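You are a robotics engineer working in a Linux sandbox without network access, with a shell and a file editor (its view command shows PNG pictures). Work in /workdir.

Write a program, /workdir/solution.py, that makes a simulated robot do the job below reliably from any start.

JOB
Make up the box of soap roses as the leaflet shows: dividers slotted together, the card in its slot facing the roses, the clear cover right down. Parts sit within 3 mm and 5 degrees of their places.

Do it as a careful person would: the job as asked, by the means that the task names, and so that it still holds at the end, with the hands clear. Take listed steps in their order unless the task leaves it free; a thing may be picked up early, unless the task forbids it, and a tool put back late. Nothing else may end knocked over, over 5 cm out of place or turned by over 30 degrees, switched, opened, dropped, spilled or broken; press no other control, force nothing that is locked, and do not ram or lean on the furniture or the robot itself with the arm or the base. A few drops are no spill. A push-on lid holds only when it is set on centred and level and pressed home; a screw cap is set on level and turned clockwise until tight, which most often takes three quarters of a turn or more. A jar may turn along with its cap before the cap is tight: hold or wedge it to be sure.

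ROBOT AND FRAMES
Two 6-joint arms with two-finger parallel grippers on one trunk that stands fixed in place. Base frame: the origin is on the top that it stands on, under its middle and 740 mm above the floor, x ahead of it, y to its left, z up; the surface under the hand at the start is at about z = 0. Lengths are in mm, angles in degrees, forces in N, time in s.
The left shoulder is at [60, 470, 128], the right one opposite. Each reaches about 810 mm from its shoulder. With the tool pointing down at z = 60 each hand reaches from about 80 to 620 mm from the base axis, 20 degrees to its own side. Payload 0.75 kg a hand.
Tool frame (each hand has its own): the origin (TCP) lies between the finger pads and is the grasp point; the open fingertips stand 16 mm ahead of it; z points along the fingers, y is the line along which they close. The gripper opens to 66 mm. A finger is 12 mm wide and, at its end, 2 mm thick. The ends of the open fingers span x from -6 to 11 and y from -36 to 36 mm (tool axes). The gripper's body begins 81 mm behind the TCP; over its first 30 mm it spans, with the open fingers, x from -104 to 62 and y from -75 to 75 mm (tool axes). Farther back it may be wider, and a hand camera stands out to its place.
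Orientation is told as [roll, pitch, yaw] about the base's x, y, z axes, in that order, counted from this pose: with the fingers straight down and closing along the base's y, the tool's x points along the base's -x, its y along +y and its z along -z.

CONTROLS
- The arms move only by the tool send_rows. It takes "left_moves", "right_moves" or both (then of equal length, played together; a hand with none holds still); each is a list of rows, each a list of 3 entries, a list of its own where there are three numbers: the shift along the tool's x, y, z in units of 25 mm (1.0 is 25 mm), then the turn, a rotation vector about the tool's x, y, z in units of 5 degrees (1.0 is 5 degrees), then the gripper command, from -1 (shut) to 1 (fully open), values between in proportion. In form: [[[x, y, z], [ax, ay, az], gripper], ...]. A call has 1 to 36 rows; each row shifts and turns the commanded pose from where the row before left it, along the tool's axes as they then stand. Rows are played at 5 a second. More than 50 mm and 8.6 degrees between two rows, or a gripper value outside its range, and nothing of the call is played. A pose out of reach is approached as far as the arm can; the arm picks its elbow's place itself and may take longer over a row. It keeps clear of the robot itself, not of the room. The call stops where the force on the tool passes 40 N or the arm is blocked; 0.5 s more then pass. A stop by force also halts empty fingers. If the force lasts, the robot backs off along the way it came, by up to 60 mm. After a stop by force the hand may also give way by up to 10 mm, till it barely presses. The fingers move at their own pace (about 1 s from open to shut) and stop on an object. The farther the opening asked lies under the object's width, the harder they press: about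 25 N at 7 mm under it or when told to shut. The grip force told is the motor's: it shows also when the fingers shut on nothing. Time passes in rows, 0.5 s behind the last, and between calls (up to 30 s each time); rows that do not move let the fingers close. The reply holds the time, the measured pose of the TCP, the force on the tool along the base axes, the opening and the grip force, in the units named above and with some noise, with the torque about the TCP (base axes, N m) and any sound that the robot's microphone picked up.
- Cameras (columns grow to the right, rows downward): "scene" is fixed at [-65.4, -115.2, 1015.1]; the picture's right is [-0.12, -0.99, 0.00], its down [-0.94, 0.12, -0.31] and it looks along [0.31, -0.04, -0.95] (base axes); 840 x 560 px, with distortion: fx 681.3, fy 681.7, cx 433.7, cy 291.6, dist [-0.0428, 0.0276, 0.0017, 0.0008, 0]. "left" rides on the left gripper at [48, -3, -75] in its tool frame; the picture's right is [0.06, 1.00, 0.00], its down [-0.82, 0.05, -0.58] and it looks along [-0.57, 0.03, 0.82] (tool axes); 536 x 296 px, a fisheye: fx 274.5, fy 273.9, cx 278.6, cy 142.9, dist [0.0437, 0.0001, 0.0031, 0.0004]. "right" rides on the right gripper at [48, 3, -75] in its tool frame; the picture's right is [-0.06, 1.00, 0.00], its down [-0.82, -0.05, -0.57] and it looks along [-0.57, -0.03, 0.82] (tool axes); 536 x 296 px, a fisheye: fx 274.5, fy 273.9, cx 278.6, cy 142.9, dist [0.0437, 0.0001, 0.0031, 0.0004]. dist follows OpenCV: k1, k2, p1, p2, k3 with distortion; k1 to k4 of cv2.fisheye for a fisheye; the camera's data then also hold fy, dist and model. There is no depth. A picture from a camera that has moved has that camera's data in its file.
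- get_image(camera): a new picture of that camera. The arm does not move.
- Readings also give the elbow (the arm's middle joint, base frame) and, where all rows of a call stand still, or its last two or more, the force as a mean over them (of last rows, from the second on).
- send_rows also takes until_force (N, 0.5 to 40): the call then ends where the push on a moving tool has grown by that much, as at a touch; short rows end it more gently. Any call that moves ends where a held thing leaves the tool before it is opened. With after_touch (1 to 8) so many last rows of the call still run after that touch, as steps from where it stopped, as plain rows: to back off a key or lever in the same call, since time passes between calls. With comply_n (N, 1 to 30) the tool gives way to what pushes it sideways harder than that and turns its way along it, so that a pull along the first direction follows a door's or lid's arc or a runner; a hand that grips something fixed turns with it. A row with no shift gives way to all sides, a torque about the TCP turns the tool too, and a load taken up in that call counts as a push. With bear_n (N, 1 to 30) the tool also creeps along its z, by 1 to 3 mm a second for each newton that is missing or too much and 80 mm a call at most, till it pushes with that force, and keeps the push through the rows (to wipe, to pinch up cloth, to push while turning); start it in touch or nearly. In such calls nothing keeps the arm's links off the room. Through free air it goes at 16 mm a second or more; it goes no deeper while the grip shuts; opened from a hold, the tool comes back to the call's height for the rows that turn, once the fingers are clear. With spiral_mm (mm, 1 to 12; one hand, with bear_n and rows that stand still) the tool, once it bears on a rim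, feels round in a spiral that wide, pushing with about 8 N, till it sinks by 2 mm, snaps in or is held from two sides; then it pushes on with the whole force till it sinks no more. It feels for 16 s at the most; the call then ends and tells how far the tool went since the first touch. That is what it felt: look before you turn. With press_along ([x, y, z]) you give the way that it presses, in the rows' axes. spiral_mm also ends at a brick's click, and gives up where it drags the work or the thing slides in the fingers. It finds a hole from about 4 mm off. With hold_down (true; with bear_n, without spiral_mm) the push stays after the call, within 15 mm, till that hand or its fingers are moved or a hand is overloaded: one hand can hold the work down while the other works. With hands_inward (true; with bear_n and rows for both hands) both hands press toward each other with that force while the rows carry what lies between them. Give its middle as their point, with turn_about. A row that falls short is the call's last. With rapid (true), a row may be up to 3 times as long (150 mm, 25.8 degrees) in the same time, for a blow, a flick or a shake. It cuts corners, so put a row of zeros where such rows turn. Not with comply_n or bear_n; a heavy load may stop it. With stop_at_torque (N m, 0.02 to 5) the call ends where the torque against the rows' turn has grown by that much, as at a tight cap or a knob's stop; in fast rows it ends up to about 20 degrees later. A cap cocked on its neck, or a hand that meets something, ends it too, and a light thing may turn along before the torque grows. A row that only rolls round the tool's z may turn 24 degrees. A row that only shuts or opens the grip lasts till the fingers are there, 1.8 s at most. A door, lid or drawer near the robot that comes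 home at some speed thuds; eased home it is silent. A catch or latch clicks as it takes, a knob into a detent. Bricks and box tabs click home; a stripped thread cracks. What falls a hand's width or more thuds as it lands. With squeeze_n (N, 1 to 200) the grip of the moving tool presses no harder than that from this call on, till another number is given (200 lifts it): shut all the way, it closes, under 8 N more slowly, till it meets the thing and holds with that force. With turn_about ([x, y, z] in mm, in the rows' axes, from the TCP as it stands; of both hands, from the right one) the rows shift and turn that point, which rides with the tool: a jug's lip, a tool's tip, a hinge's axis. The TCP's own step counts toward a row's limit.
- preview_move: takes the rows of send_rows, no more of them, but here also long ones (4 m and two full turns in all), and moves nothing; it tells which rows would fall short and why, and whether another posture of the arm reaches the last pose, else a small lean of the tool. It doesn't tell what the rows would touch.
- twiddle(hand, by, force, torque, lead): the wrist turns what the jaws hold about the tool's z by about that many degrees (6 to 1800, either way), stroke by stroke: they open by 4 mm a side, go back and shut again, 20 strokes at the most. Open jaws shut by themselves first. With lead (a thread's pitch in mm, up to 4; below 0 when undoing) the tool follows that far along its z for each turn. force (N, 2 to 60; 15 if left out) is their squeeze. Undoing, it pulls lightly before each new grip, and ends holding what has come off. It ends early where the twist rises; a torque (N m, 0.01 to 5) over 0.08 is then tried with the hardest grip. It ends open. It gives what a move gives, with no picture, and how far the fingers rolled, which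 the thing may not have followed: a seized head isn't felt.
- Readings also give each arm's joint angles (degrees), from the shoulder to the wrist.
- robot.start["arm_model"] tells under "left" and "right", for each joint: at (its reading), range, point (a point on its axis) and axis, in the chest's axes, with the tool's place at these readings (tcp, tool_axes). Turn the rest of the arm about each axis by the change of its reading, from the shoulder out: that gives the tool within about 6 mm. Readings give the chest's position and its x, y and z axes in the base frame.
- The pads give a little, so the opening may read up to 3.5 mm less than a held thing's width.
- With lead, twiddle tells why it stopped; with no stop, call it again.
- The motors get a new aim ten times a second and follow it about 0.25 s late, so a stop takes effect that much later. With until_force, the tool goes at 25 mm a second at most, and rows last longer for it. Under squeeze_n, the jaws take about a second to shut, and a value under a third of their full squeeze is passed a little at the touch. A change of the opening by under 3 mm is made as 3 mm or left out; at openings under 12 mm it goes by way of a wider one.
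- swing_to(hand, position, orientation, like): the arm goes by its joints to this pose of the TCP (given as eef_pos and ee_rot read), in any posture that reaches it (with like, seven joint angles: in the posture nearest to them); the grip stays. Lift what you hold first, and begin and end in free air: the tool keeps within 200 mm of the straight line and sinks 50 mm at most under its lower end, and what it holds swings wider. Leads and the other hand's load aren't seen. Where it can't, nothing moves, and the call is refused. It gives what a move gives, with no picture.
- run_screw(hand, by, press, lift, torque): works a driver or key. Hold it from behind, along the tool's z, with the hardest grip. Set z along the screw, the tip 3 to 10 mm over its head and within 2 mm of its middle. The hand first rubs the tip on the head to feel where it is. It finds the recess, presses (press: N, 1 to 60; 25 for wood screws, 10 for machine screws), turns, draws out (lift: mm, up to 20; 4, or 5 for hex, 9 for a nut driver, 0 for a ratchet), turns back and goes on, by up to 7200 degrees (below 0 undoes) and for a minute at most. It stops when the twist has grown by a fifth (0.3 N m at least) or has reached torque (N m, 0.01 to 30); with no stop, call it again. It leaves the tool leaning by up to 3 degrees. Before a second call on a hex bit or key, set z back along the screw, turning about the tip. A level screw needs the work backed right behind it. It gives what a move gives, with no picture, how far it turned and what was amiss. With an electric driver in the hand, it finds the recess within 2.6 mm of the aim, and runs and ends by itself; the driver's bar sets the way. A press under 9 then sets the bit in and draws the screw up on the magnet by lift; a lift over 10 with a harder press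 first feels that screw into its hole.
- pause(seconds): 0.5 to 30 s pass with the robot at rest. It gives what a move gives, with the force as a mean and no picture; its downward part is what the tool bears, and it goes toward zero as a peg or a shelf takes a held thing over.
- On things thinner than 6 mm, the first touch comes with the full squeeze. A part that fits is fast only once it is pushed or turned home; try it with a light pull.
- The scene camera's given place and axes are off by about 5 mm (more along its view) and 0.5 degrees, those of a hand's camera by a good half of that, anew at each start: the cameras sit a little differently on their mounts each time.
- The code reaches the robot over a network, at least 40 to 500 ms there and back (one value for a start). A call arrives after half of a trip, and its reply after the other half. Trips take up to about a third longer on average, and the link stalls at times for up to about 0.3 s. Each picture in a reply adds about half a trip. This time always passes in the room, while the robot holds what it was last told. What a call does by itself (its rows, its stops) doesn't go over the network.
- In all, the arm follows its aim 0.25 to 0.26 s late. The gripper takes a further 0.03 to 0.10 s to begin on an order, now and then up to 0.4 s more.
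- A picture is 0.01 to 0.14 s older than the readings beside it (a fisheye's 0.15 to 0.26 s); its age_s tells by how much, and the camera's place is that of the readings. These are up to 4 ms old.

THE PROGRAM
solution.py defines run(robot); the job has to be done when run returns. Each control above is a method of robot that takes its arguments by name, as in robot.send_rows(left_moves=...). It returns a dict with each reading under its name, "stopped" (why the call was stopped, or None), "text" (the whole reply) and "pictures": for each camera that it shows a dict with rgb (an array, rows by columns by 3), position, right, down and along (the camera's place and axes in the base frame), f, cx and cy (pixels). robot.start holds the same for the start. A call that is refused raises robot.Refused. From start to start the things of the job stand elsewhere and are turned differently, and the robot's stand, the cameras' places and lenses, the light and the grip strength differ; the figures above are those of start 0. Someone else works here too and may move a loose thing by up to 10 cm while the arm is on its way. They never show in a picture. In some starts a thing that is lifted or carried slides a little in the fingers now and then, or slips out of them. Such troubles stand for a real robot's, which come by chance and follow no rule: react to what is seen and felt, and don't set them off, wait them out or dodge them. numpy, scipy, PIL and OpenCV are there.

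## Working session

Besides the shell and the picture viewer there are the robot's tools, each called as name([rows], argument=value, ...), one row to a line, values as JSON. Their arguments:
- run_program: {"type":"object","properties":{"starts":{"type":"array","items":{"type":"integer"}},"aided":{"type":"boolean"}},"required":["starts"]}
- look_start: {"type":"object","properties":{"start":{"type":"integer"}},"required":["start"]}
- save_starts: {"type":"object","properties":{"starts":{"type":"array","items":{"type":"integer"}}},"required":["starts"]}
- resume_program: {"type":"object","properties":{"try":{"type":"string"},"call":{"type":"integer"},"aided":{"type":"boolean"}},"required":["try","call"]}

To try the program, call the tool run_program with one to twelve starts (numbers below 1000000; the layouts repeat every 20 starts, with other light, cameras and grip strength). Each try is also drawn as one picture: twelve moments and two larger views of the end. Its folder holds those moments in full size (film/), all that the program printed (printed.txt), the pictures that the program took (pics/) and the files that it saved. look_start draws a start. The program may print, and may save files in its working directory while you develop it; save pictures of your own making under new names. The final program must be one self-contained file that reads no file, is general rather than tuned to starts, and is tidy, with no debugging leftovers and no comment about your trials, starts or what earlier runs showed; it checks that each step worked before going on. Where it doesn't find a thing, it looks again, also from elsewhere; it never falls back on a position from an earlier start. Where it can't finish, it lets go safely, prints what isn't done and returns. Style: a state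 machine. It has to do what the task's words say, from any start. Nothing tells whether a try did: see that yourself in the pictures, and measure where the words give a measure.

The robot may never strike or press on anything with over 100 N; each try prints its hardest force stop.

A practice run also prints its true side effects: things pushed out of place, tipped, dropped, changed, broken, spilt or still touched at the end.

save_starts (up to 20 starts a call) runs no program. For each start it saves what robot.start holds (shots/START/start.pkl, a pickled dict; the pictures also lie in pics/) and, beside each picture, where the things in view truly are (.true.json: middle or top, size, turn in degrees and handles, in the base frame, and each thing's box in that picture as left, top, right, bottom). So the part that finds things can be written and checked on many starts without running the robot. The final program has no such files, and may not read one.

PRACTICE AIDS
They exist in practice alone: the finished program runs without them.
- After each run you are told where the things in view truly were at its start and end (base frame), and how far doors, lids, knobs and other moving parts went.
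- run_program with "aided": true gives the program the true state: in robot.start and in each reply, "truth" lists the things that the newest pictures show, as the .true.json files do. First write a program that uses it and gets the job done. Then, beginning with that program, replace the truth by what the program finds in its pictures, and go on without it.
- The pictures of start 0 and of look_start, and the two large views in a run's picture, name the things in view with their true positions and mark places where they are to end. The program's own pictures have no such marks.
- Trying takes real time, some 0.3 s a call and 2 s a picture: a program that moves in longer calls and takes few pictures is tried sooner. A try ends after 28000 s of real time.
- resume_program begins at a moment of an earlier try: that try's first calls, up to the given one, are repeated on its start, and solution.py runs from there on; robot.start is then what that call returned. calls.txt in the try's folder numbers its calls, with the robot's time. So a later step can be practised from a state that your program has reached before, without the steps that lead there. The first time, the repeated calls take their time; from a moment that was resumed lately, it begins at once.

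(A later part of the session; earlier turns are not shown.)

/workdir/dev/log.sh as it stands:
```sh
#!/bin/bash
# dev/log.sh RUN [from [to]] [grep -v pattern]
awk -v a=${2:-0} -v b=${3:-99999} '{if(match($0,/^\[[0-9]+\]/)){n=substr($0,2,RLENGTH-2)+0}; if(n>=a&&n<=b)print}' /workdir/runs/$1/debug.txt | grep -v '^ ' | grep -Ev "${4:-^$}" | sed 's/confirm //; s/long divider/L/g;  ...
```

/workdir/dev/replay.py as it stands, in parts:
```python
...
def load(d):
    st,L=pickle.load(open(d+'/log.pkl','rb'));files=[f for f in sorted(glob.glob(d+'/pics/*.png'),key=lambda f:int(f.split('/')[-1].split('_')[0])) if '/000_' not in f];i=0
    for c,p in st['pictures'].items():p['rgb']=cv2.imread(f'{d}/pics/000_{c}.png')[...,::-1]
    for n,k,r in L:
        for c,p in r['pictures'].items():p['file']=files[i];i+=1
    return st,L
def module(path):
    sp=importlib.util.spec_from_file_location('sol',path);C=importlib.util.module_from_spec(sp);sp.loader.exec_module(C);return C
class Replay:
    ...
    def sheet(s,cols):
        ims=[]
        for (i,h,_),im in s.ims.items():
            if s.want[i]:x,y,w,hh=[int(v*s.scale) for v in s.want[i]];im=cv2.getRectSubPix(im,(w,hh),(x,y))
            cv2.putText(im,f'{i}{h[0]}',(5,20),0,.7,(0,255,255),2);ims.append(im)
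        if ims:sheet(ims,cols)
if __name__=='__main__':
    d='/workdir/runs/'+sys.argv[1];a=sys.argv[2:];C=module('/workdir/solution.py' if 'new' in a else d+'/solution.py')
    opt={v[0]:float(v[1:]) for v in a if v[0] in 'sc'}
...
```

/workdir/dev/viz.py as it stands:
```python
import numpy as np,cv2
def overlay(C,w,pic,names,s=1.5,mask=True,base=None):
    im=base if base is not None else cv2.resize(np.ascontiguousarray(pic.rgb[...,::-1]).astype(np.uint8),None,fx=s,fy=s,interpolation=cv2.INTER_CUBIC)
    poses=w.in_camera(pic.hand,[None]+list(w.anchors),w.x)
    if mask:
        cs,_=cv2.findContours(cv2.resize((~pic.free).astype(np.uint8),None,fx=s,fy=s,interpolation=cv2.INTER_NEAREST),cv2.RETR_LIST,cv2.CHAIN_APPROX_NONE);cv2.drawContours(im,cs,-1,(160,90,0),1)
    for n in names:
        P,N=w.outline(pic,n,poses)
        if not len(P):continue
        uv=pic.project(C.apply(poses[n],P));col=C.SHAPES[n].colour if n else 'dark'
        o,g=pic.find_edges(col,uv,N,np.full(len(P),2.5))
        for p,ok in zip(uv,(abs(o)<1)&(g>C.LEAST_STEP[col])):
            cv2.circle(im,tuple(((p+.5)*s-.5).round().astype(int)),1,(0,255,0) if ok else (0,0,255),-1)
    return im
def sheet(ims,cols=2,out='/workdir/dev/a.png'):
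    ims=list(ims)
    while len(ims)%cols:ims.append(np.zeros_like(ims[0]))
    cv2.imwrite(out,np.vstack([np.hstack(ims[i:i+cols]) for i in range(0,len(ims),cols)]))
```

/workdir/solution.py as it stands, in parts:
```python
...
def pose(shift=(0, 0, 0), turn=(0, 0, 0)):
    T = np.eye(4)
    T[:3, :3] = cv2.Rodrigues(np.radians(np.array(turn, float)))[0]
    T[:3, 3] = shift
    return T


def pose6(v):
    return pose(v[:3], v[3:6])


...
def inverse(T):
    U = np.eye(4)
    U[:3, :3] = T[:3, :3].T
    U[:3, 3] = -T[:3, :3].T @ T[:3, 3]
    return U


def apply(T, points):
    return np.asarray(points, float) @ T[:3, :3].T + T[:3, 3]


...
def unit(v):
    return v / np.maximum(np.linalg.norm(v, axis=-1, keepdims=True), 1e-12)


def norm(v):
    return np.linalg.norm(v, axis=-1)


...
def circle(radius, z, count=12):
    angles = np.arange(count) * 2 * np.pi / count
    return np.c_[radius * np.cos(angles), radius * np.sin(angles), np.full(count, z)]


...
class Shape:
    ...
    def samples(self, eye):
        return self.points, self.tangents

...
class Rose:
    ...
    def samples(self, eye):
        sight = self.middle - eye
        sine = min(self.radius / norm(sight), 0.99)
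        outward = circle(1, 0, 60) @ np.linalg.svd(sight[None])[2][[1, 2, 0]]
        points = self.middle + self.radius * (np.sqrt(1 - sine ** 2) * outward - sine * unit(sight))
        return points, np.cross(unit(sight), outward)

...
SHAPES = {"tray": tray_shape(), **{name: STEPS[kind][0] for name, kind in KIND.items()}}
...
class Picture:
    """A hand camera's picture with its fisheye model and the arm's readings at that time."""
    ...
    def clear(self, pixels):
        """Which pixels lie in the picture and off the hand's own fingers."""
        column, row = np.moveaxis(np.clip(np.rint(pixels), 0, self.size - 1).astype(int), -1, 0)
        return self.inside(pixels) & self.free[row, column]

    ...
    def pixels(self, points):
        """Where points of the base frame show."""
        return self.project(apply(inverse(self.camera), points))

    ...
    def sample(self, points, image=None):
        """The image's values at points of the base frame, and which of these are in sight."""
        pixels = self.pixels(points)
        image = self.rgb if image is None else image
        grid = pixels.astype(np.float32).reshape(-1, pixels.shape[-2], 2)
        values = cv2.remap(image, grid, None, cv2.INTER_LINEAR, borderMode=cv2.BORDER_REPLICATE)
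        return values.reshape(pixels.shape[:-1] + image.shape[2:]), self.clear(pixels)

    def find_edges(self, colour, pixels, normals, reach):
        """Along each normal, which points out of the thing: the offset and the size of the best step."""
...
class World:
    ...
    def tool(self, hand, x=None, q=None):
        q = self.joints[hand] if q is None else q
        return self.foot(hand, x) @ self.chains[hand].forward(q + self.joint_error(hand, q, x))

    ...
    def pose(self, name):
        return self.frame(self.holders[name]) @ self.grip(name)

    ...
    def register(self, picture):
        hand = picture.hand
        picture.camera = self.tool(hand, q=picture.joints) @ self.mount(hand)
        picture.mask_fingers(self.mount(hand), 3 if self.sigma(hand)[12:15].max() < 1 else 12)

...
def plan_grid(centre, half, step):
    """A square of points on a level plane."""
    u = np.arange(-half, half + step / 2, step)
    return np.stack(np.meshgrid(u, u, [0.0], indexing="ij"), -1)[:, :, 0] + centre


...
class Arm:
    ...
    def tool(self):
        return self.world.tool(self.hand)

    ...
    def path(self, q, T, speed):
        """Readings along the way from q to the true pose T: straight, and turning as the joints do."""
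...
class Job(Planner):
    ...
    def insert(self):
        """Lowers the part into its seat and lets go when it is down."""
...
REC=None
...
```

View /workdir/dev/a.png

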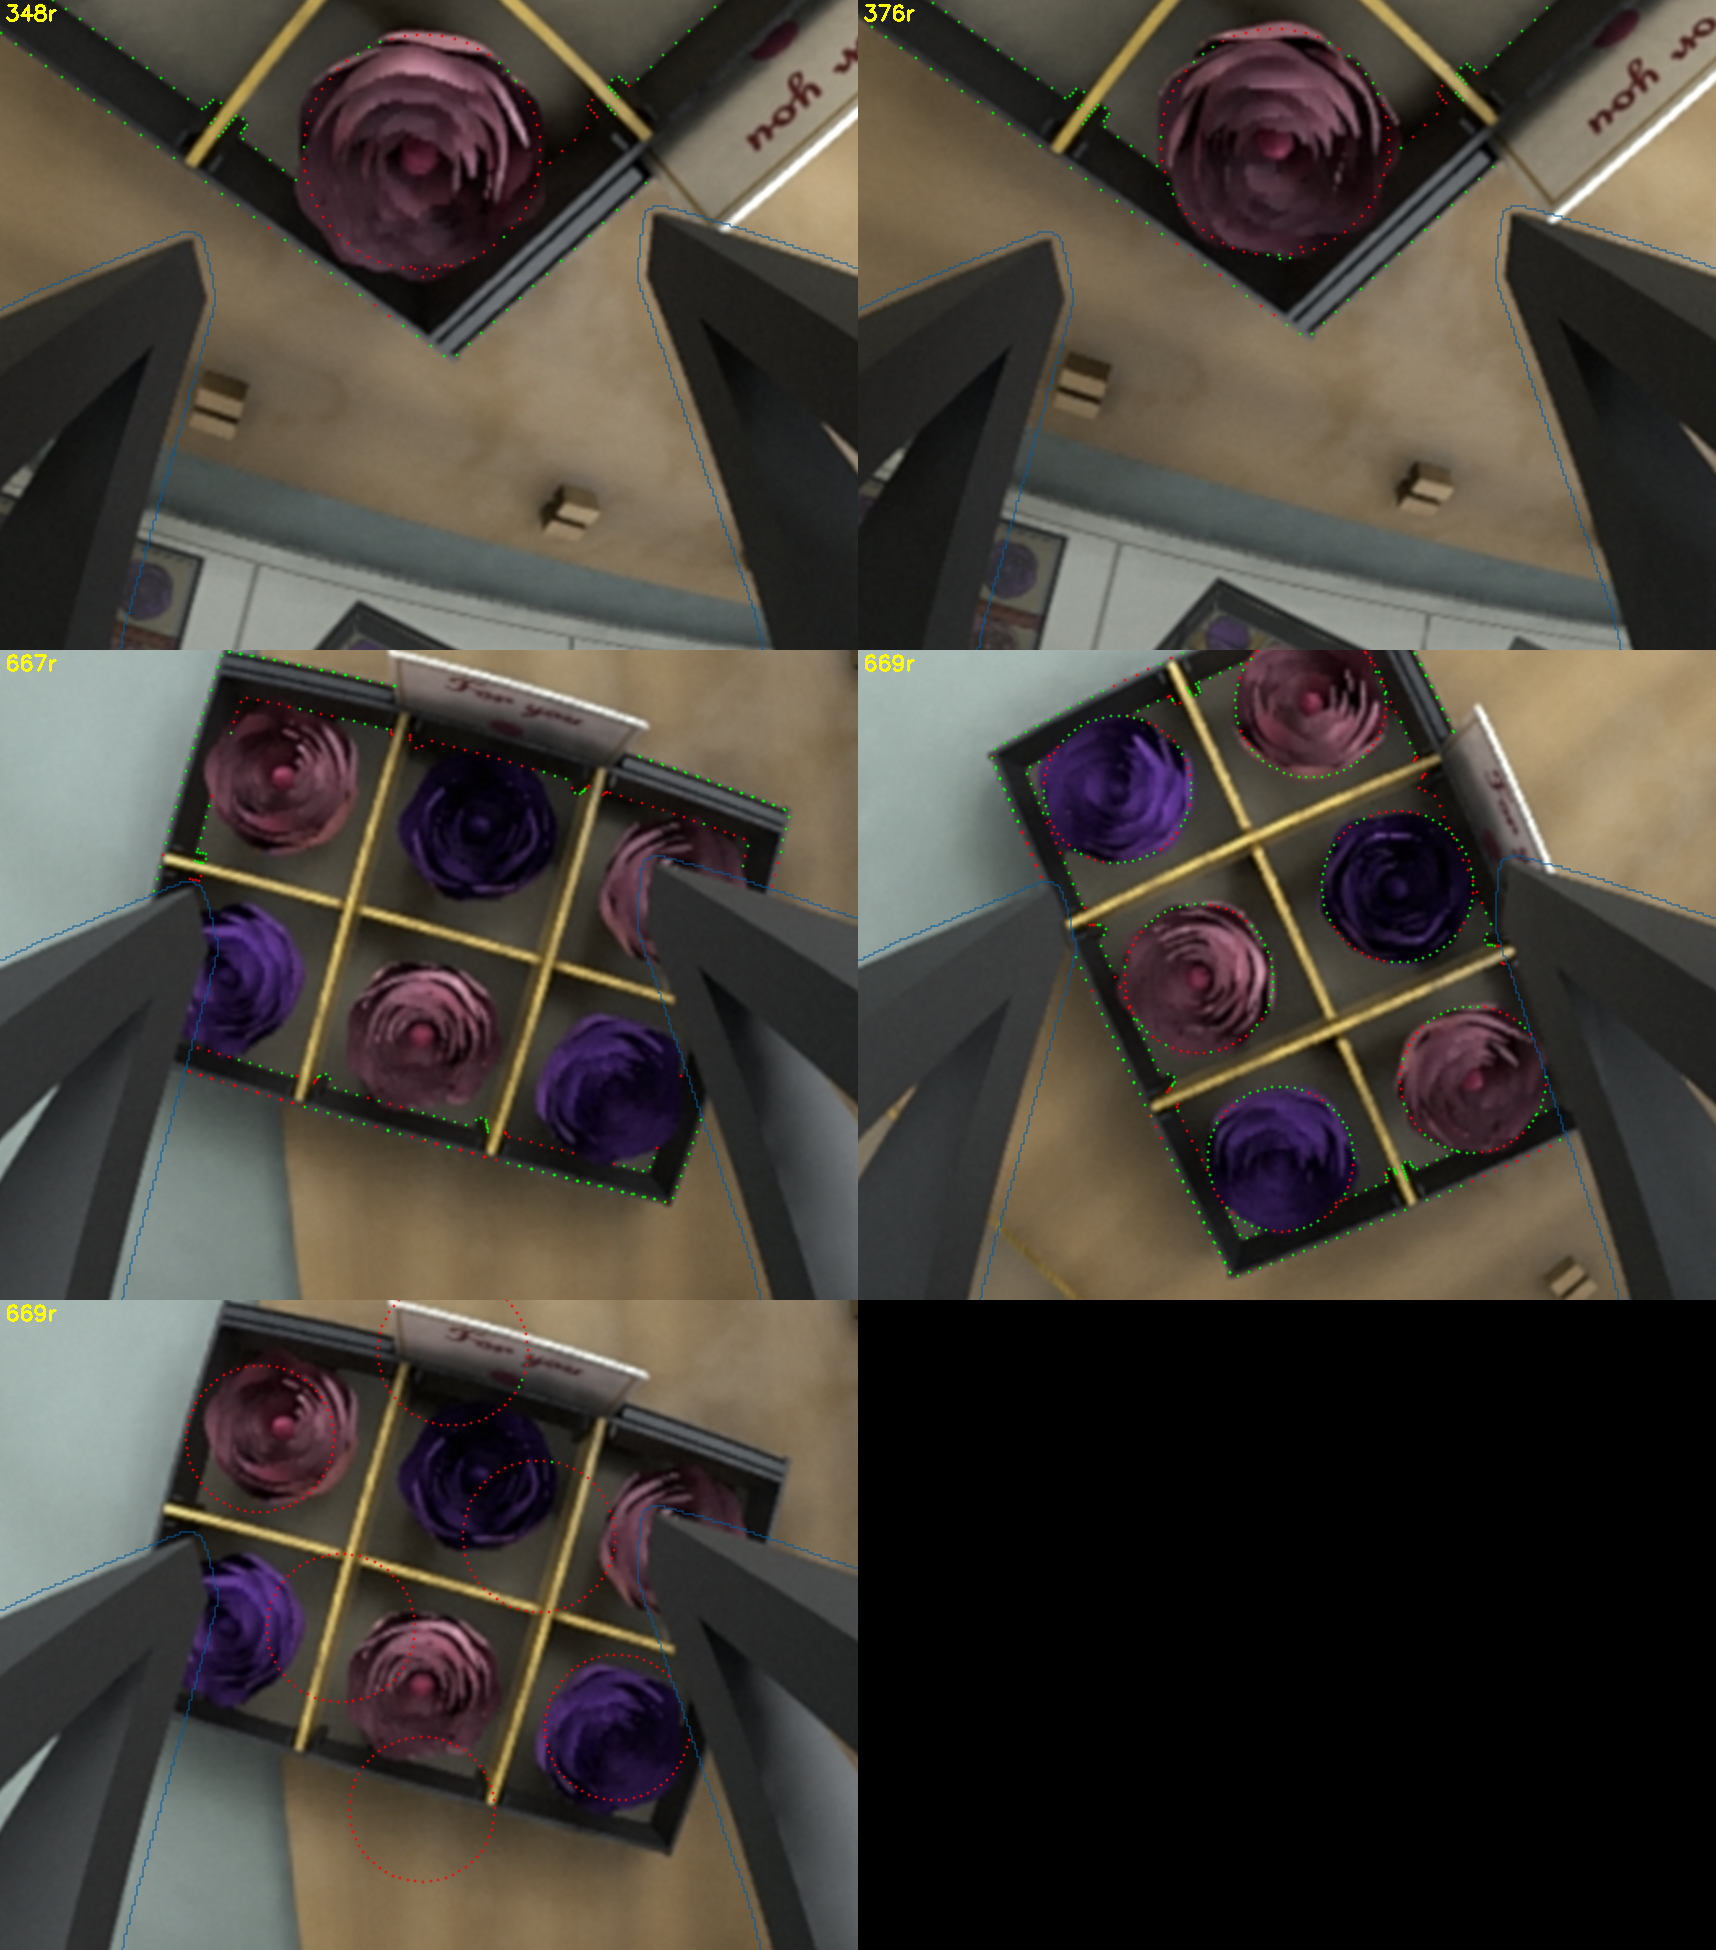

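```bash
cd /workdir && dev/log.sh 017_start10 669 720 "down|==" | cut -c1-120; dev/log.sh 017_start16 466 486 "down|==" | cut -c1-120; python dev/replay.py 017_start10 s1.4 c2 709 712 716 > /dev/null
```

```text
[669] tray True 229/311 78/108 151/203
[669] P1 True 109/120 57/60 52/60
[669] review P1 [0.5 -35.3 32.2] -44.8 r0.1 p-0.1 true [-0.3 -34.8 31. ] 0 t0
[669] misfit P1 0.88
[669] P2 True 96/108 42/50 54/58
[669] review P2 [-62.4 29.6 32.9] -45.0 r-0.0 p0.0 true [-61.7 31.5 31. ] -36 t0
[669] misfit P2 1.26
[669] P3 True 94/95 49/50 45/45
[669] review P3 [63.4 29.4 31.9] 44.9 r0.3 p-0.4 true [63.2 28.9 31. ] 59 t0
[669] misfit P3 0.87
[669] V1 True 120/120 60/60 60/60
[669] review V1 [-0.2 30.4 31.9] -60.1 r0.3 p0.4 true [-0.4 30.4 30. ] 76 t0
[669] misfit V1 1.64
[669] V2 True 95/98 46/47 49/51
[669] review V2 [-63.2 -34.5 31.7] 44.7 r-0.2 p0.2 true [-62.9 -33. 30. ] -74 t0
[669] misfit V2 0.73
[669] V3 True 120/120 59/59 61/61
[669] review V3 [62.2 -36.1 32.3] -45.3 r-0.1 p-0.1 true [61.1 -35.9 30. ] -64 t0
[669] misfit V3 1.54
[669] plan 0.0 cover [0. 0.] right [0. 0. 71.8 0. 0. 0. ] True
[671] cover True 137/155 42/50 95/105
[673] cover True 63/63 5/5 58/58
[673] before grip cover [96.2 -221. 43.3] 21.4 r2.0 p-0.7 true [95.7 -220.2 43. ] 21 t4
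[676] at grip [0.5 0.23 -0.46 0.03 -0.23 -0.07]
[677] shut 13.3 [0.06 0.14 -2.76 -0.18 0.17 0.22]
[679] cover True 37/37 5/5 32/32
[679] lifted cover [96.8 -222.6 67.3] 22.1 r1.5 p-0.1 true [96. -221.1 66. ] 22 t3
[683] tray True 146/208 37/56 109/152
[683] cover True 165/167 31/31 134/136
[683] sight cover [1.3 -1.9 132.1] 0.1 r0.1 p-2.2 true [1.9 -2.5 131. ] 0 t2
[689] tray True 143/202 49/62 94/140
[689] cover True 163/171 34/35 129/136
[689] sight cover [-0.5 -0.8 87.9] -0.6 r0.0 p0.6 true [0.3 -1. 87. ] -1 t0
[696] tray True 75/120 24/45 51/75
[696] cover True 103/122 24/26 79/96
[696] sight cover [-1.3 -0.1 68.6] -0.2 r-0.5 p0.5 true [-0.6 -1.3 67. ] 0 t1
[703] tray True 108/175 31/59 77/116
[703] cover True 136/153 28/30 108/123
[703] sight cover [-0.4 0.3 54.8] -0.3 r0.2 p0.2 true [0.3 -1. 53. ] 0 t0
[709] tray False 78/237 47/87 31/150
[709] tray True 141/239 42/87 99/152 x4
[709] cover True 146/170 26/34 120/136
[709] sight cover [-3.8 0.9 54. ] 0.1 r-0.5 p-0.1 true [1. 0.3 53. ] 0 t0
[709] misfit cover 3.91
[709] plan 0.0 cover [0. 0.] right [0. 0. 71.8 0. 0. 0. ] True
[712] tray True 111/200 71/91 40/109
[712] cover False 73/144 31/46 42/98
[712] cover False 73/144 31/46 42/98 x4
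[712] !! the cover is not where it should be
[714] tray False 79/254 46/116 33/138
[714] tray False 86/253 47/115 39/138 x4
[716] tray True 178/299 58/94 120/205
[716] search cover 0.69 [287.3 -120.1 160.1] [-11. 241.]
[716] plan 0.0 cover [0. 0.] right [0. 0. 71.8 0. 0. 0. ] True
[718] cover False 34/134 10/41 24/93
[718] cover False 34/133 10/40 24/93 x4
[718] !! the cover is not where it should be
[720] tray False 96/290 55/154 41/136
[720] tray False 103/300 57/162 46/138 x4
[467] tray True 159/257 25/67 134/190
[467] P1 True 115/120 59/60 56/60
[467] review P1 [-0.1 -34.9 32.4] -45.2 r-0.0 p-0.3 true [-1.2 -35. 31. ] -32 t0
[467] misfit P1 0.73
[467] P2 True 85/101 43/53 42/48
[467] review P2 [-64.2 30.6 31.7] -44.8 r0.4 p0.1 true [-63. 29.2 31. ] 8 t0
[467] misfit P2 1.99
[467] P3 True 68/102 37/51 31/51
[467] review P3 [61.5 29.3 32.6] -45.0 r-0.4 p-0.0 true [61. 28.9 31. ] 65 t0
[467] misfit P3 1.79
[467] V1 True 102/120 53/60 49/60
[467] review V1 [1.2 28.9 31. ] -44.9 r0.2 p0.1 true [2. 27.9 30. ] 56 t0
[467] misfit V1 1.17
[467] V2 True 78/82 35/39 43/43
[467] review V2 [-63.7 -34.2 31.7] -44.9 r0.1 p-0.1 true [-63.2 -33.8 30. ] 16 t0
[467] misfit V2 1.21
[467] V3 True 90/99 43/45 47/54
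[467] review V3 [63.2 -33.5 30.8] -45.1 r0.4 p0.3 true [61.9 -33.2 30. ] -62 t0
[467] misfit V3 1.68
[467] plan 0.0 cover [0. 0.] right [0. 0. 71.8 0. 0. 0. ] True
[469] cover True 150/154 48/49 102/105
[472] cover False 0/45 0/5 0/40
[472] cover False 14/45 0/5 14/40 x4
[472] !! the cover is not where it should be
[475] tray True 36/49 25/26 11/23
[477] tray True 103/126 68/68 35/58
[477] search cover 0.3 [308.62 -425.39 143.83] [2. -3.]
[479] search cover 0.53 [309.77 -426.53 141.88] [3. -5.]
[479] plan 0.0 cover [0. 0.] right [0. 0. 71.8 0. 0. 0. ] True
[481] cover True 132/152 39/47 93/105
[483] cover False 0/45 0/5 0/40
[483] cover False 14/45 0/5 14/40 x4
[483] !! the cover is not where it should be
[486] tray True 32/43 22/23 10/20
```

View /workdir/dev/a.png

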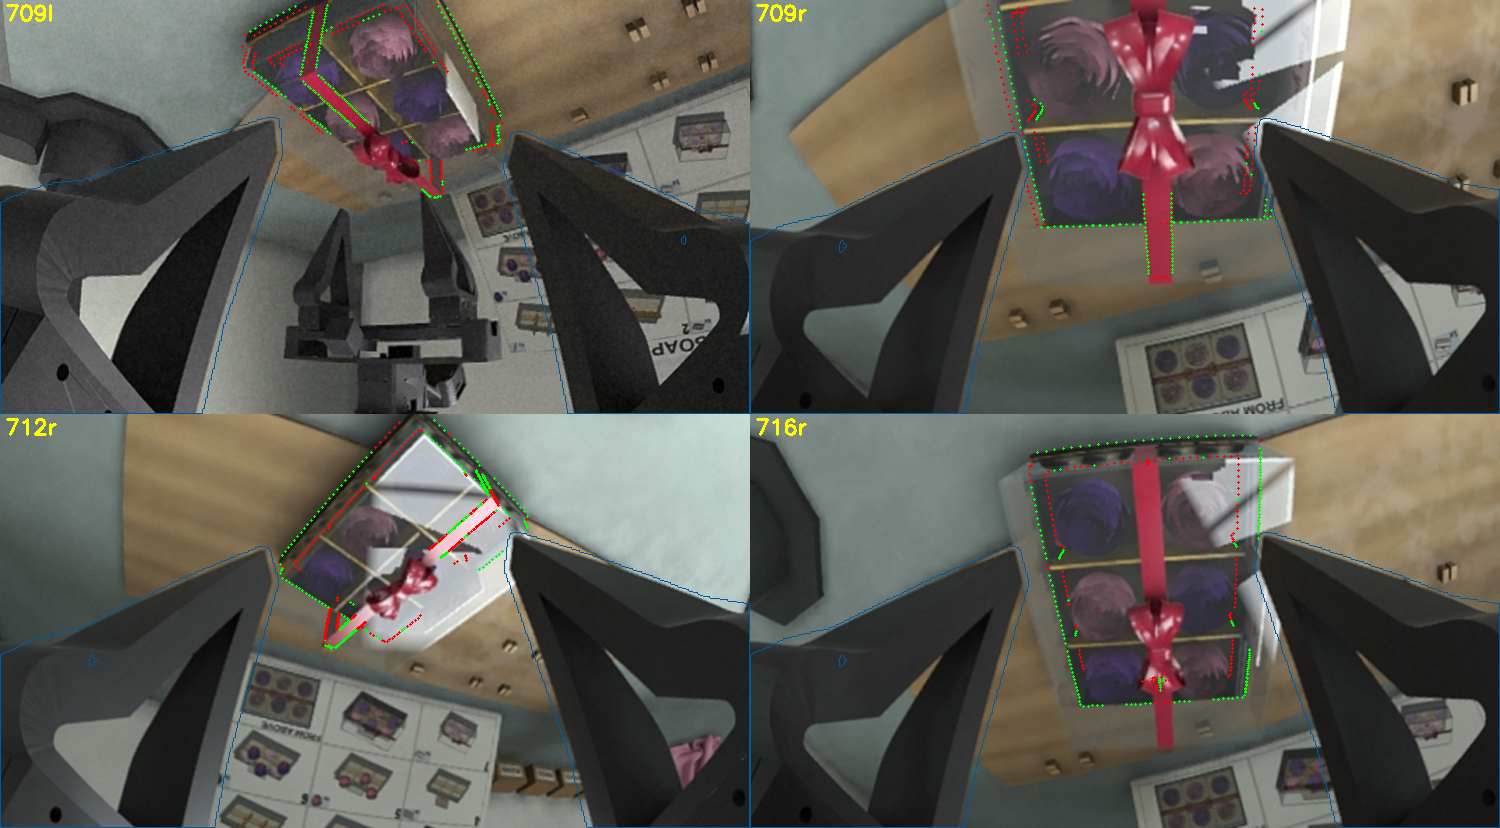

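```bash
cd /workdir && python dev/replay.py 017_start16 s1.4 c2 469 472 479 481 > /dev/null
```

```text
(no output)
```

View /workdir/dev/a.png

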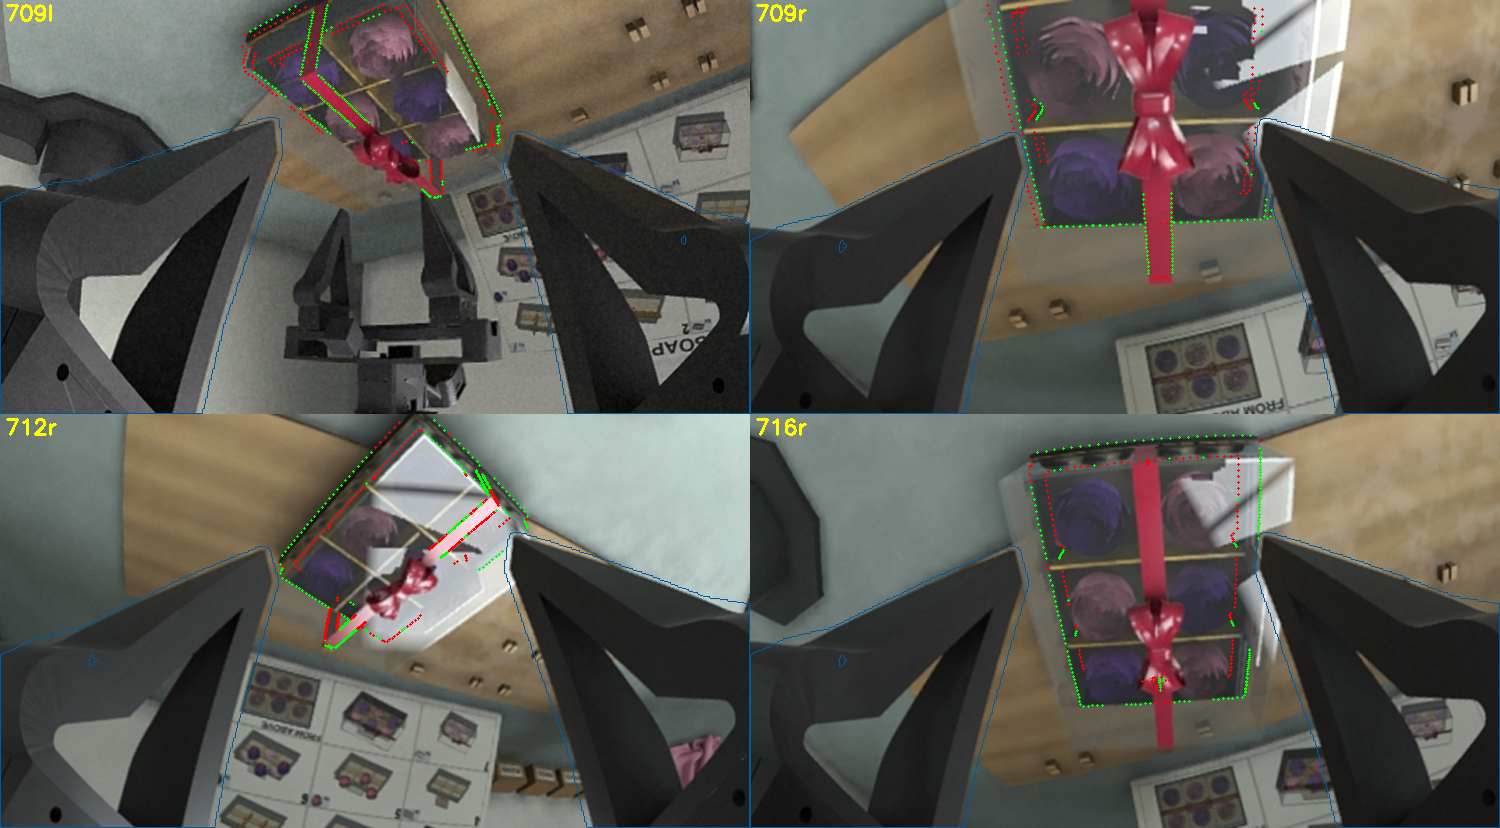

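```bash
cd /workdir && python dev/replay.py 017_start16 s1.4 c2 469 472 | tail -2 | cut -c1-200; cat dev/pics.py dev/off.py; python dev/pics.py 017_start16 2 1.3 469-483
```

```text
diverged at 224
[223] real 33.8 cpu 50.39
"""python dev/pics.py RUNDIR cols scale calls...: plain pictures of the listed calls (a-b for ranges)."""
import sys;sys.path.insert(0,'/workdir/dev')
from replay import *
st,L=load('/workdir/runs/'+sys.argv[1]);s=float(sys.argv[3]);ims=[]
for a in sys.argv[4:]:
    lo,hi=map(int,a.split('-')) if '-' in a else (int(a),)*2
    for i in range(lo,min(hi,len(L))+1):
        for c,p in L[i-1][2]['pictures'].items():
            im=cv2.resize(cv2.imread(p['file']),(int(536*s),int(296*s)),interpolation=cv2.INTER_CUBIC);cv2.putText(im,f'{i}{c[0]}',(5,20),0,.7,(0,255,255),2);ims.append(im)
sheet(ims,int(sys.argv[2]))
"""Offline helpers: pictures of a run with the joints of both arms."""
import sys,json;sys.path.insert(0,'/workdir/dev')
import core as C;from core import *;from viz import *;from replay import load
np.set_printoptions(precision=2,suppress=True,linewidth=200)
C.say=lambda *a,**k:None
def pictures(run):
    st,L=load('/workdir/runs/'+run);ch={h:Chain(st,h) for h in HANDS};last=st;out={}
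    for i,(n,k,r) in enumerate(L,1):
        if 'left_eef_pos' in r:last=r
        for h,p in r['pictures'].items():
            if h=='scene':continue
            q={g:ch[g].solve(read_pose(last,g),np.array(last[g+'_joint angles'])[Chain.JOINTS]) for g in HANDS}
            pic=Picture({**p,'rgb':cv2.imread(p['file'])[...,::-1]},h,q[h],last[h+'_gripper_width']);pic.all=q;pic.truth=r.get('truth');out[i]=pic
    return st,ch,out
def true_pose(things,name,k=0):
    t=[t for t in things if name in t['name']][k];return pose((*t['centre'][:2],9),(0,0,t['yaw']))
```

View /workdir/dev/a.png

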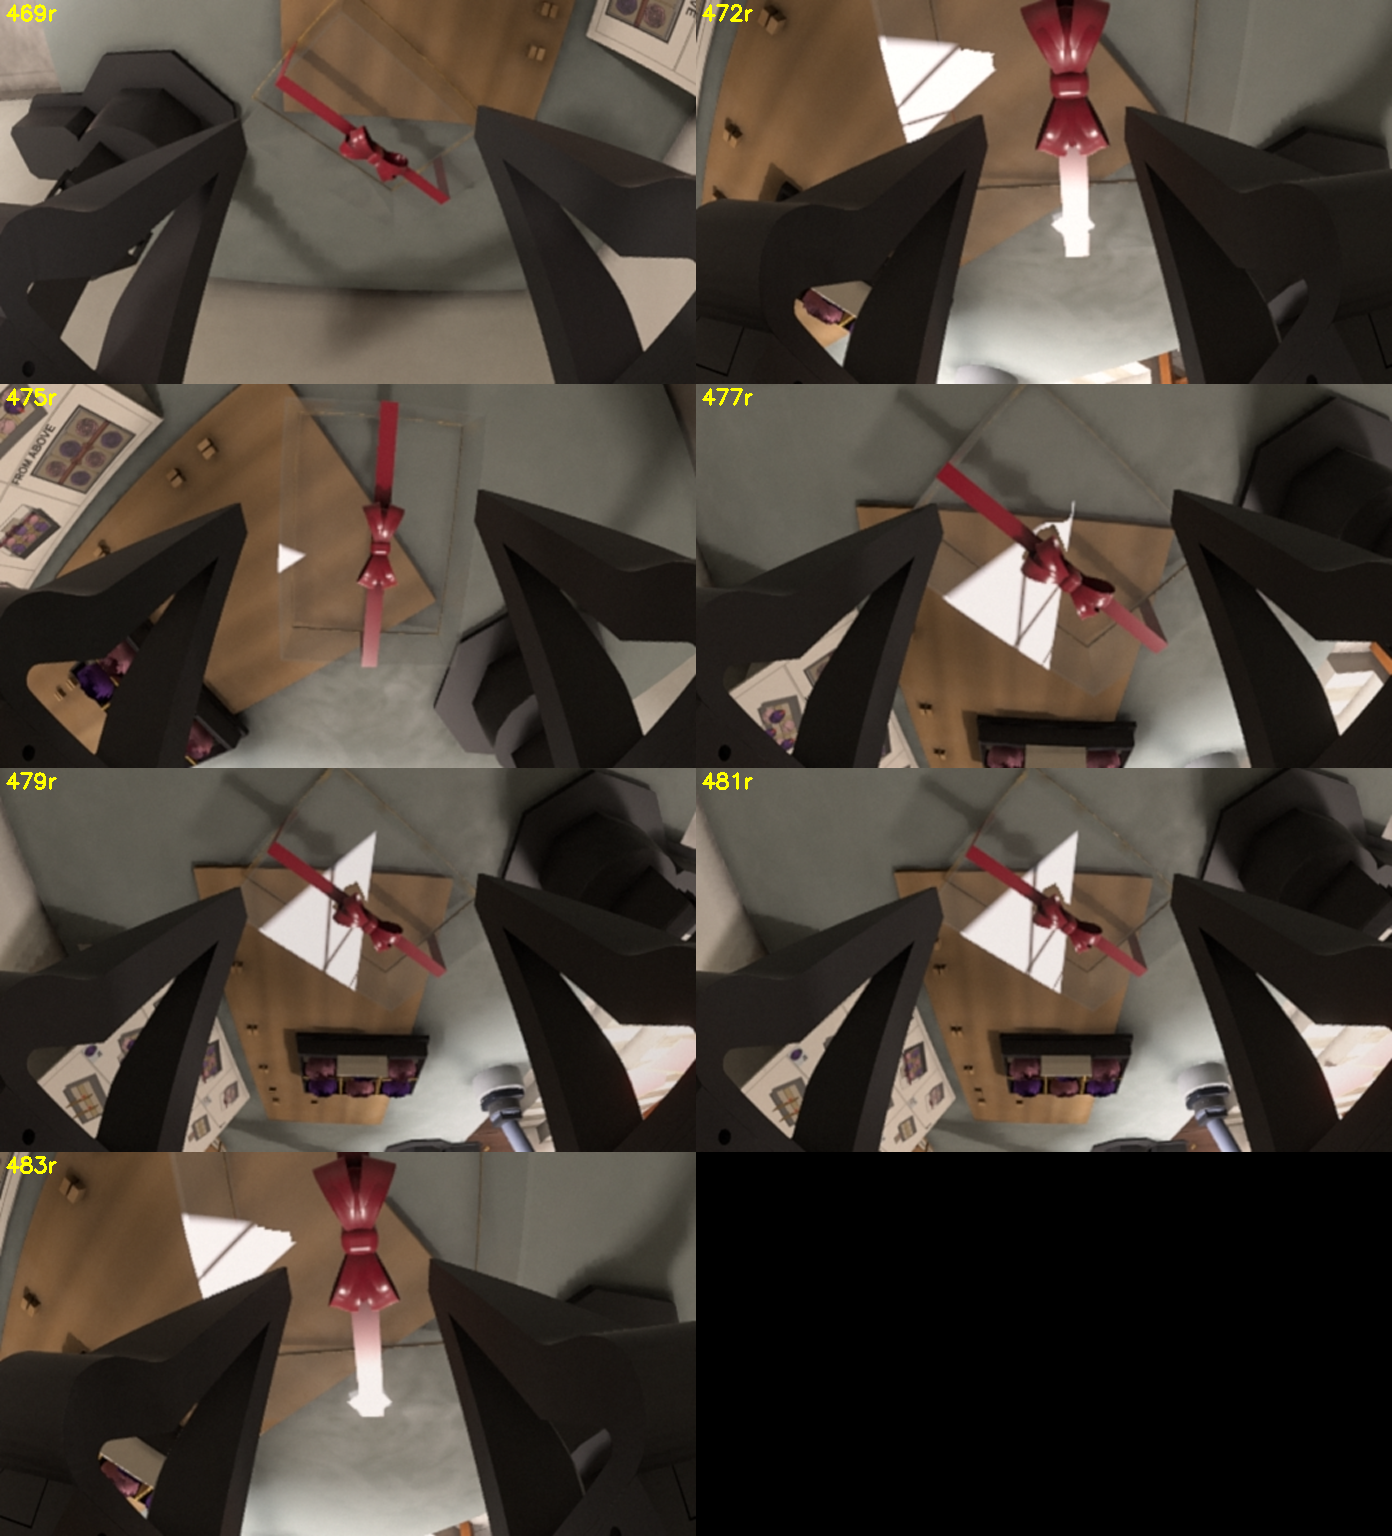

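```bash
cd /workdir && export OMP_NUM_THREADS=1 OPENBLAS_NUM_THREADS=1 && cat > dev/t12.py <<'EOF'
# in-hand rose: estimate and truth in the tool frame, at each report
import sys;sys.path.insert(0,'/workdir/dev')
from replay import *
import io,contextlib,pickle
run=sys.argv[1];d='/workdir/runs/'+run;C=module(d+'/solution.py');R=Replay(d,C);out=[]
old=C.report
def report(label,w,name):
    old(label,w,name)
    if 'rose' in name and w.holders[name] in C.HANDS:
        T=C.REC.last.get('truth') or [];tr=C.REC.tray;V=C.inverse(C.pose((*tr['centre'][:2],9),(0,0,tr['yaw'])))
        est=C.apply(w.pose(name),(0,0,20.5));c=[t for t in T if name.split()[0] in t['name']]
        if not c:return
        t=min((C.apply(w.pose('tray')@V,t['centre']) for t in c),key=lambda p:C.norm(p-est));tool=C.inverse(w.tool(w.holders[name]))
        out.append((len(C.REC.log),label[:4],name[:2]+name[-1],C.apply(tool,est).round(1),C.apply(tool,t).round(1),C.apply(C.inverse(C.pose6(w.x[w.slots[name]]))@C.inverse(w.anchors[name]),(0,0,0)).round(1),C.apply(w.anchors[name],(0,0,20.5)).round(1)))
C.report=report
with contextlib.redirect_stdout(io.StringIO()):
    try:C.run(R)
    except (End,C.Trouble):pass
for i,o in enumerate(out):
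    if o[1]=='sigh' and (i+1==len(out) or out[i+1][1]=='lift'):print(run[-2:],o[0],o[2],'at grip',o[6],'est',o[3],'true',o[4])
EOF
(for s in 0 3 5; do python dev/t12.py 017_start$s; done > /tmp/a.txt &
for s in 8 10; do python dev/t12.py 017_start$s; done > /tmp/b.txt; wait); cat /tmp/a.txt /tmp/b.txt | sed 's/  */ /g'
```

```text
t0 186 pi3 at grip [ 4.5 0. 16.7] est [ 4.2 0. 15.3] true [ 5.2 -0.9 17.1]
t0 219 pi1 at grip [ 1.6 0. 14.7] est [ 1.9 -0. 14.9] true [ 3. -0.7 15.3]
t0 268 pi2 at grip [ 1.9 0. 17. ] est [ 2.3 -0.1 16.7] true [ 2. -0.6 20.3]
t0 297 pi2 at grip [ 2.6 0. 16.3] est [ 3.8 -0.1 15.7] true [ 3.4 0.5 18.2]
t0 324 pi2 at grip [ 2.2 0. 15.3] est [ 1.9 -0.3 15.5] true [ 1.8 0.5 19.5]
t0 357 pu2 at grip [ 3.2 0. 15.1] est [ 3.6 -0.1 14.1] true [ 4. -0.3 16.5]
t0 388 pu3 at grip [ 2.2 0. 15.7] est [ 2.2 -0.1 16.8] true [ 3.5 -0.8 16.7]
t0 426 pu1 at grip [ 1.1 0. 15.8] est [ 1.2 -0.1 15.9] true [ 2.3 -0.8 15.5]
t3 207 pi2 at grip [ 2.2 0. 17.1] est [ 3.6 -0.3 15.4] true [ 4.3 0.2 17.8]
t3 240 pi2 at grip [ 2.3 0. 18.8] est [ 3.5 0. 18.8] true [ 3. -0.4 21.8]
t3 274 pi3 at grip [ 4.6 0. 14.7] est [ 4.4 -0.2 13.2] true [ 3.8 0.7 16.6]
t5 200 pi3 at grip [ 2.5 0. 15.4] est [ 2.3 0.4 14.4] true [ 2.8 -0.6 16.7]
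t5 228 pi1 at grip [ 2.6 0. 15.2] est [ 2.6 -0.1 15.7] true [ 3.1 -0.9 17.6]
t5 279 pi2 at grip [ 1.7 0. 17.3] est [ 1.7 -0.3 16.7] true [ 3.6 -0.2 18.8]
t5 312 pu3 at grip [ 3.2 0. 15.4] est [ 3. 0.2 13.7] true [ 4. 0.4 15.1]
t5 339 pu3 at grip [ 2. 0. 16.5] est [ 1.2 0.3 16.8] true [ 2.7 0.1 17.6]
t5 367 pu2 at grip [ 2.7 0. 17.1] est [ 2.6 -0.1 17.7] true [ 4.1 -0.4 17. ]
t5 399 pu1 at grip [ 2.5 0. 15.6] est [ 1.9 -0.2 16.2] true [ 3.4 0.2 16. ]
t8 207 pi1 at grip [ 2. 0. 17.5] est [ 2.8 -0.4 16.3] true [ 3.9 -0.1 17.3]
t8 240 pi2 at grip [ 4.3 0. 17.1] est [ 3.7 0. 17.6] true [ 3.6 -0.9 21.8]
t8 271 pi3 at grip [ 3.1 0. 17. ] est [ 1.1 -0.1 15.8] true [ 1.6 -0.8 17.5]
t8 331 pu2 at grip [ 2.7 0. 16.5] est [ 1.9 0.5 16.3] true [ 2.7 -0.9 16.6]
t8 362 pu3 at grip [ 1.5 0. 16.4] est [ 1.5 0.2 14.7] true [ 2.6 -0. 16.6]
t8 394 pu3 at grip [ 2.9 0. 16.8] est [ 3.6 -0. 16.2] true [ 4.3 1.6 18.8]
t8 428 pu3 at grip [ 2.6 0. 16.9] est [ 3.3 -0. 16. ] true [ 4.1 0.4 18.6]
t8 457 pu3 at grip [ 3.5 0. 16.8] est [ 3.9 0. 16.3] true [ 5. -0. 19.1]
10 213 pi2 at grip [ 3.7 0. 16.6] est [ 4. -0.3 15.9] true [ 4.7 -0.2 16.8]
10 249 pi1 at grip [ 2.2 0. 15.3] est [ 3.9 0. 17.5] true [ 3.3 0.7 24.2]
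10 278 pi1 at grip [ 2.8 0. 16.4] est [ 3.5 0.1 16.9] true [ 3.6 0.3 20.2]
10 331 pi3 at grip [ 3.1 0. 17.1] est [ 4. -0.2 17.2] true [ 2.8 0.2 21.5]
10 363 pi3 at grip [ 3.1 0. 17.4] est [ 2.8 -0.4 16.8] true [ 4.2 -0.3 19.6]
10 393 pi3 at grip [ 2.2 0. 17.6] est [ 2.4 0.1 17.5] true [ 3.7 -1.1 20.7]
10 424 pi3 at grip [ 1.2 0. 16.7] est [ 2.9 0.2 18.9] true [ 2.6 -0.4 27.2]
10 455 pi3 at grip [ 2.8 0. 16.9] est [ 4. 0.2 19.1] true [ 2.4 -0.5 27.6]
10 483 pi3 at grip [ 3.2 0. 17.3] est [ 3.4 -0.4 17.5] true [ 4.6 -0.6 20.9]
10 530 pu3 at grip [ 2.8 0. 16.9] est [ 2.8 0.1 16.7] true [ 3.2 -1.4 18.9]
10 587 pu2 at grip [ 3.1 0. 16.6] est [ 2.9 -0. 15.4] true [ 2.9 -0.8 18. ]
10 648 pu1 at grip [ 3.6 0. 18. ] est [ 3.8 0.3 17.3] true [ 3.7 0.3 20.4]
```

```bash
cd /workdir && export OMP_NUM_THREADS=1 OPENBLAS_NUM_THREADS=1 && cat > dev/t13.py <<'EOF'
# collects rose pictures with camera pose in the rose's true frame
import sys;sys.path.insert(0,'/workdir/dev')
from replay import *
import io,contextlib,pickle
run=sys.argv[1];d='/workdir/runs/'+run;C=module(d+'/solution.py');R=Replay(d,C);out={}
def show(i,w,pic,names):
    name=names[0]
    if 'rose' not in name:return
    T=C.REC.last.get('truth') or [];tr=getattr(C.REC,'tray',None)
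    tr=next((t for t in T if t['name']=='gift tray'),tr)
    if not tr:return
    V=C.inverse(C.pose((*tr['centre'][:2],9),(0,0,tr['yaw'])));est=C.apply(w.pose(name),(0,0,20.5));c=[t for t in T if name.split()[0] in t['name']]
    if not c:return
    t=min(c,key=lambda t:C.norm(C.apply(w.pose('tray')@V,t['centre'])-est));p=C.apply(V,t['centre'])
    if C.norm(p[:2])>110 or C.norm(C.apply(w.pose('tray'),p)-est)>14:return
    held=w.holders[name] in C.HANDS
    U=C.pose((p[0],p[1],p[2]-20.5 if held else 10.5),(0,0,t['yaw']-tr['yaw']))
    w.register(pic)
    out[i,name,id(pic)]=dict(run=run,call=i,name=name,held=held,cam=C.inverse(w.pose('tray')@U)@pic.camera,rgb=pic.rgb.astype(np.uint8),free=pic.free,f=pic.focal,c=pic.centre,dist=pic.dist,place=p)
R.show=show
with contextlib.redirect_stdout(io.StringIO()):
    try:C.run(R)
    except (End,C.Trouble):pass
pickle.dump(list(out.values()),open(f'/tmp/roses_{run}.pkl','wb'));print(run,len(out))
EOF
(for s in 0 3 5 16; do python dev/t13.py 017_start$s; done &
for s in 8 10; do python dev/t13.py 017_start$s; done; wait)
cat > dev/t14.py <<'EOF'
import sys,glob,pickle;sys.path.insert(0,'/workdir/dev')
from off import *
D=[r for f in sorted(glob.glob('/tmp/roses_*.pkl')) for r in pickle.load(open(f,'rb'))]
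def pic_of(r):
    p=Picture(dict(rgb=r['rgb'],f=r['f'][0],fy=r['f'][1],cx=r['c'][0],cy=r['c'][1],dist=r['dist']),'left',np.zeros(6),0);p.free=r['free'];p.camera=r['cam'];return p
if __name__=='__main__':
    rows=[];ims=[]
    for k,r in enumerate(D):
        p=pic_of(r);S=SHAPES[r['name']];eye=p.camera[:3,3];pts,tan=S.samples(eye);px=p.pixels(pts);out=unit(pts-S.middle)
        n=unit(p.pixels(pts+.1*out)-px);sc=norm(p.pixels(pts+.1*out)-px)/.1
        off,st=p.find_edges(S.colour,px,n,sc*6);ok=(st>.3)&p.clear(px)&p.clear(px+n*sc[:,None]*4)
        for o,z in zip((off/sc)[ok],out[ok,2]):rows.append((S.colour=='pink',r['held'],z,o))
        if k%9==0 and len(ims)<24:
            g=plan_grid((0,0,0),32,.25)[...,:2];v=unit(S.middle-eye);a=unit(np.cross(v,p.camera[:3,1]));b=np.cross(v,a)
            im=p.sample(S.middle-g[...,:1]*b-g[...,1:]*a)[0][...,::-1];im=(255*(im/255)**.7).clip(0,255).astype(np.uint8).copy();ims.append(im)
            for z in (20,30,40):
                q=np.array([0,0,z])-eye;q=eye+q*((S.middle-eye)@v)/(q@v)-S.middle;cv2.circle(im,(int(128-q@a*4),int(128-q@b*4)),2,(0,255,0),-1)
    R=np.array(rows);sheet(ims,6)
    for pink in (1,0):
        for held in (0,1):
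            s=R[(R[:,0]==pink)&(R[:,1]==held)];print('pink' if pink else 'purple','held' if held else 'free',' '.join(f'{z:.1f}:{np.median(s[m,3]):.1f}({m.sum()})' for z in np.arange(-.6,.91,.15) if (m:=abs(s[:,2]-z)<.075).sum()>15))
EOF
python dev/t14.py
```

```text
017_start0 42
017_start8 35
017_start3 12
017_start10 66
017_start5 24
017_start16 36
pink free -0.3:-0.3(23) -0.1:0.1(649) 0.0:0.3(818) 0.2:1.6(662) 0.3:2.5(650) 0.5:2.6(526) 0.6:2.0(104) 0.8:0.7(17)
pink held -0.6:-1.1(36) -0.4:-0.9(134) -0.3:-0.7(196) -0.1:-0.6(736) 0.0:0.4(391) 0.2:0.7(62) 0.5:2.2(259) 0.6:2.0(682) 0.8:1.5(156) 0.9:1.4(36)
purple free -0.3:-1.7(28) -0.1:-0.5(396) 0.0:-0.6(601) 0.2:0.2(531) 0.3:1.1(419) 0.5:2.0(318) 0.6:1.6(165) 0.8:1.1(36)
purple held -0.6:-1.3(93) -0.4:-1.3(164) -0.3:-0.9(221) -0.1:-0.8(393) 0.0:-0.2(202) 0.2:0.3(26) 0.5:2.3(106) 0.6:2.0(377) 0.8:1.4(256) 0.9:-0.6(89)
```

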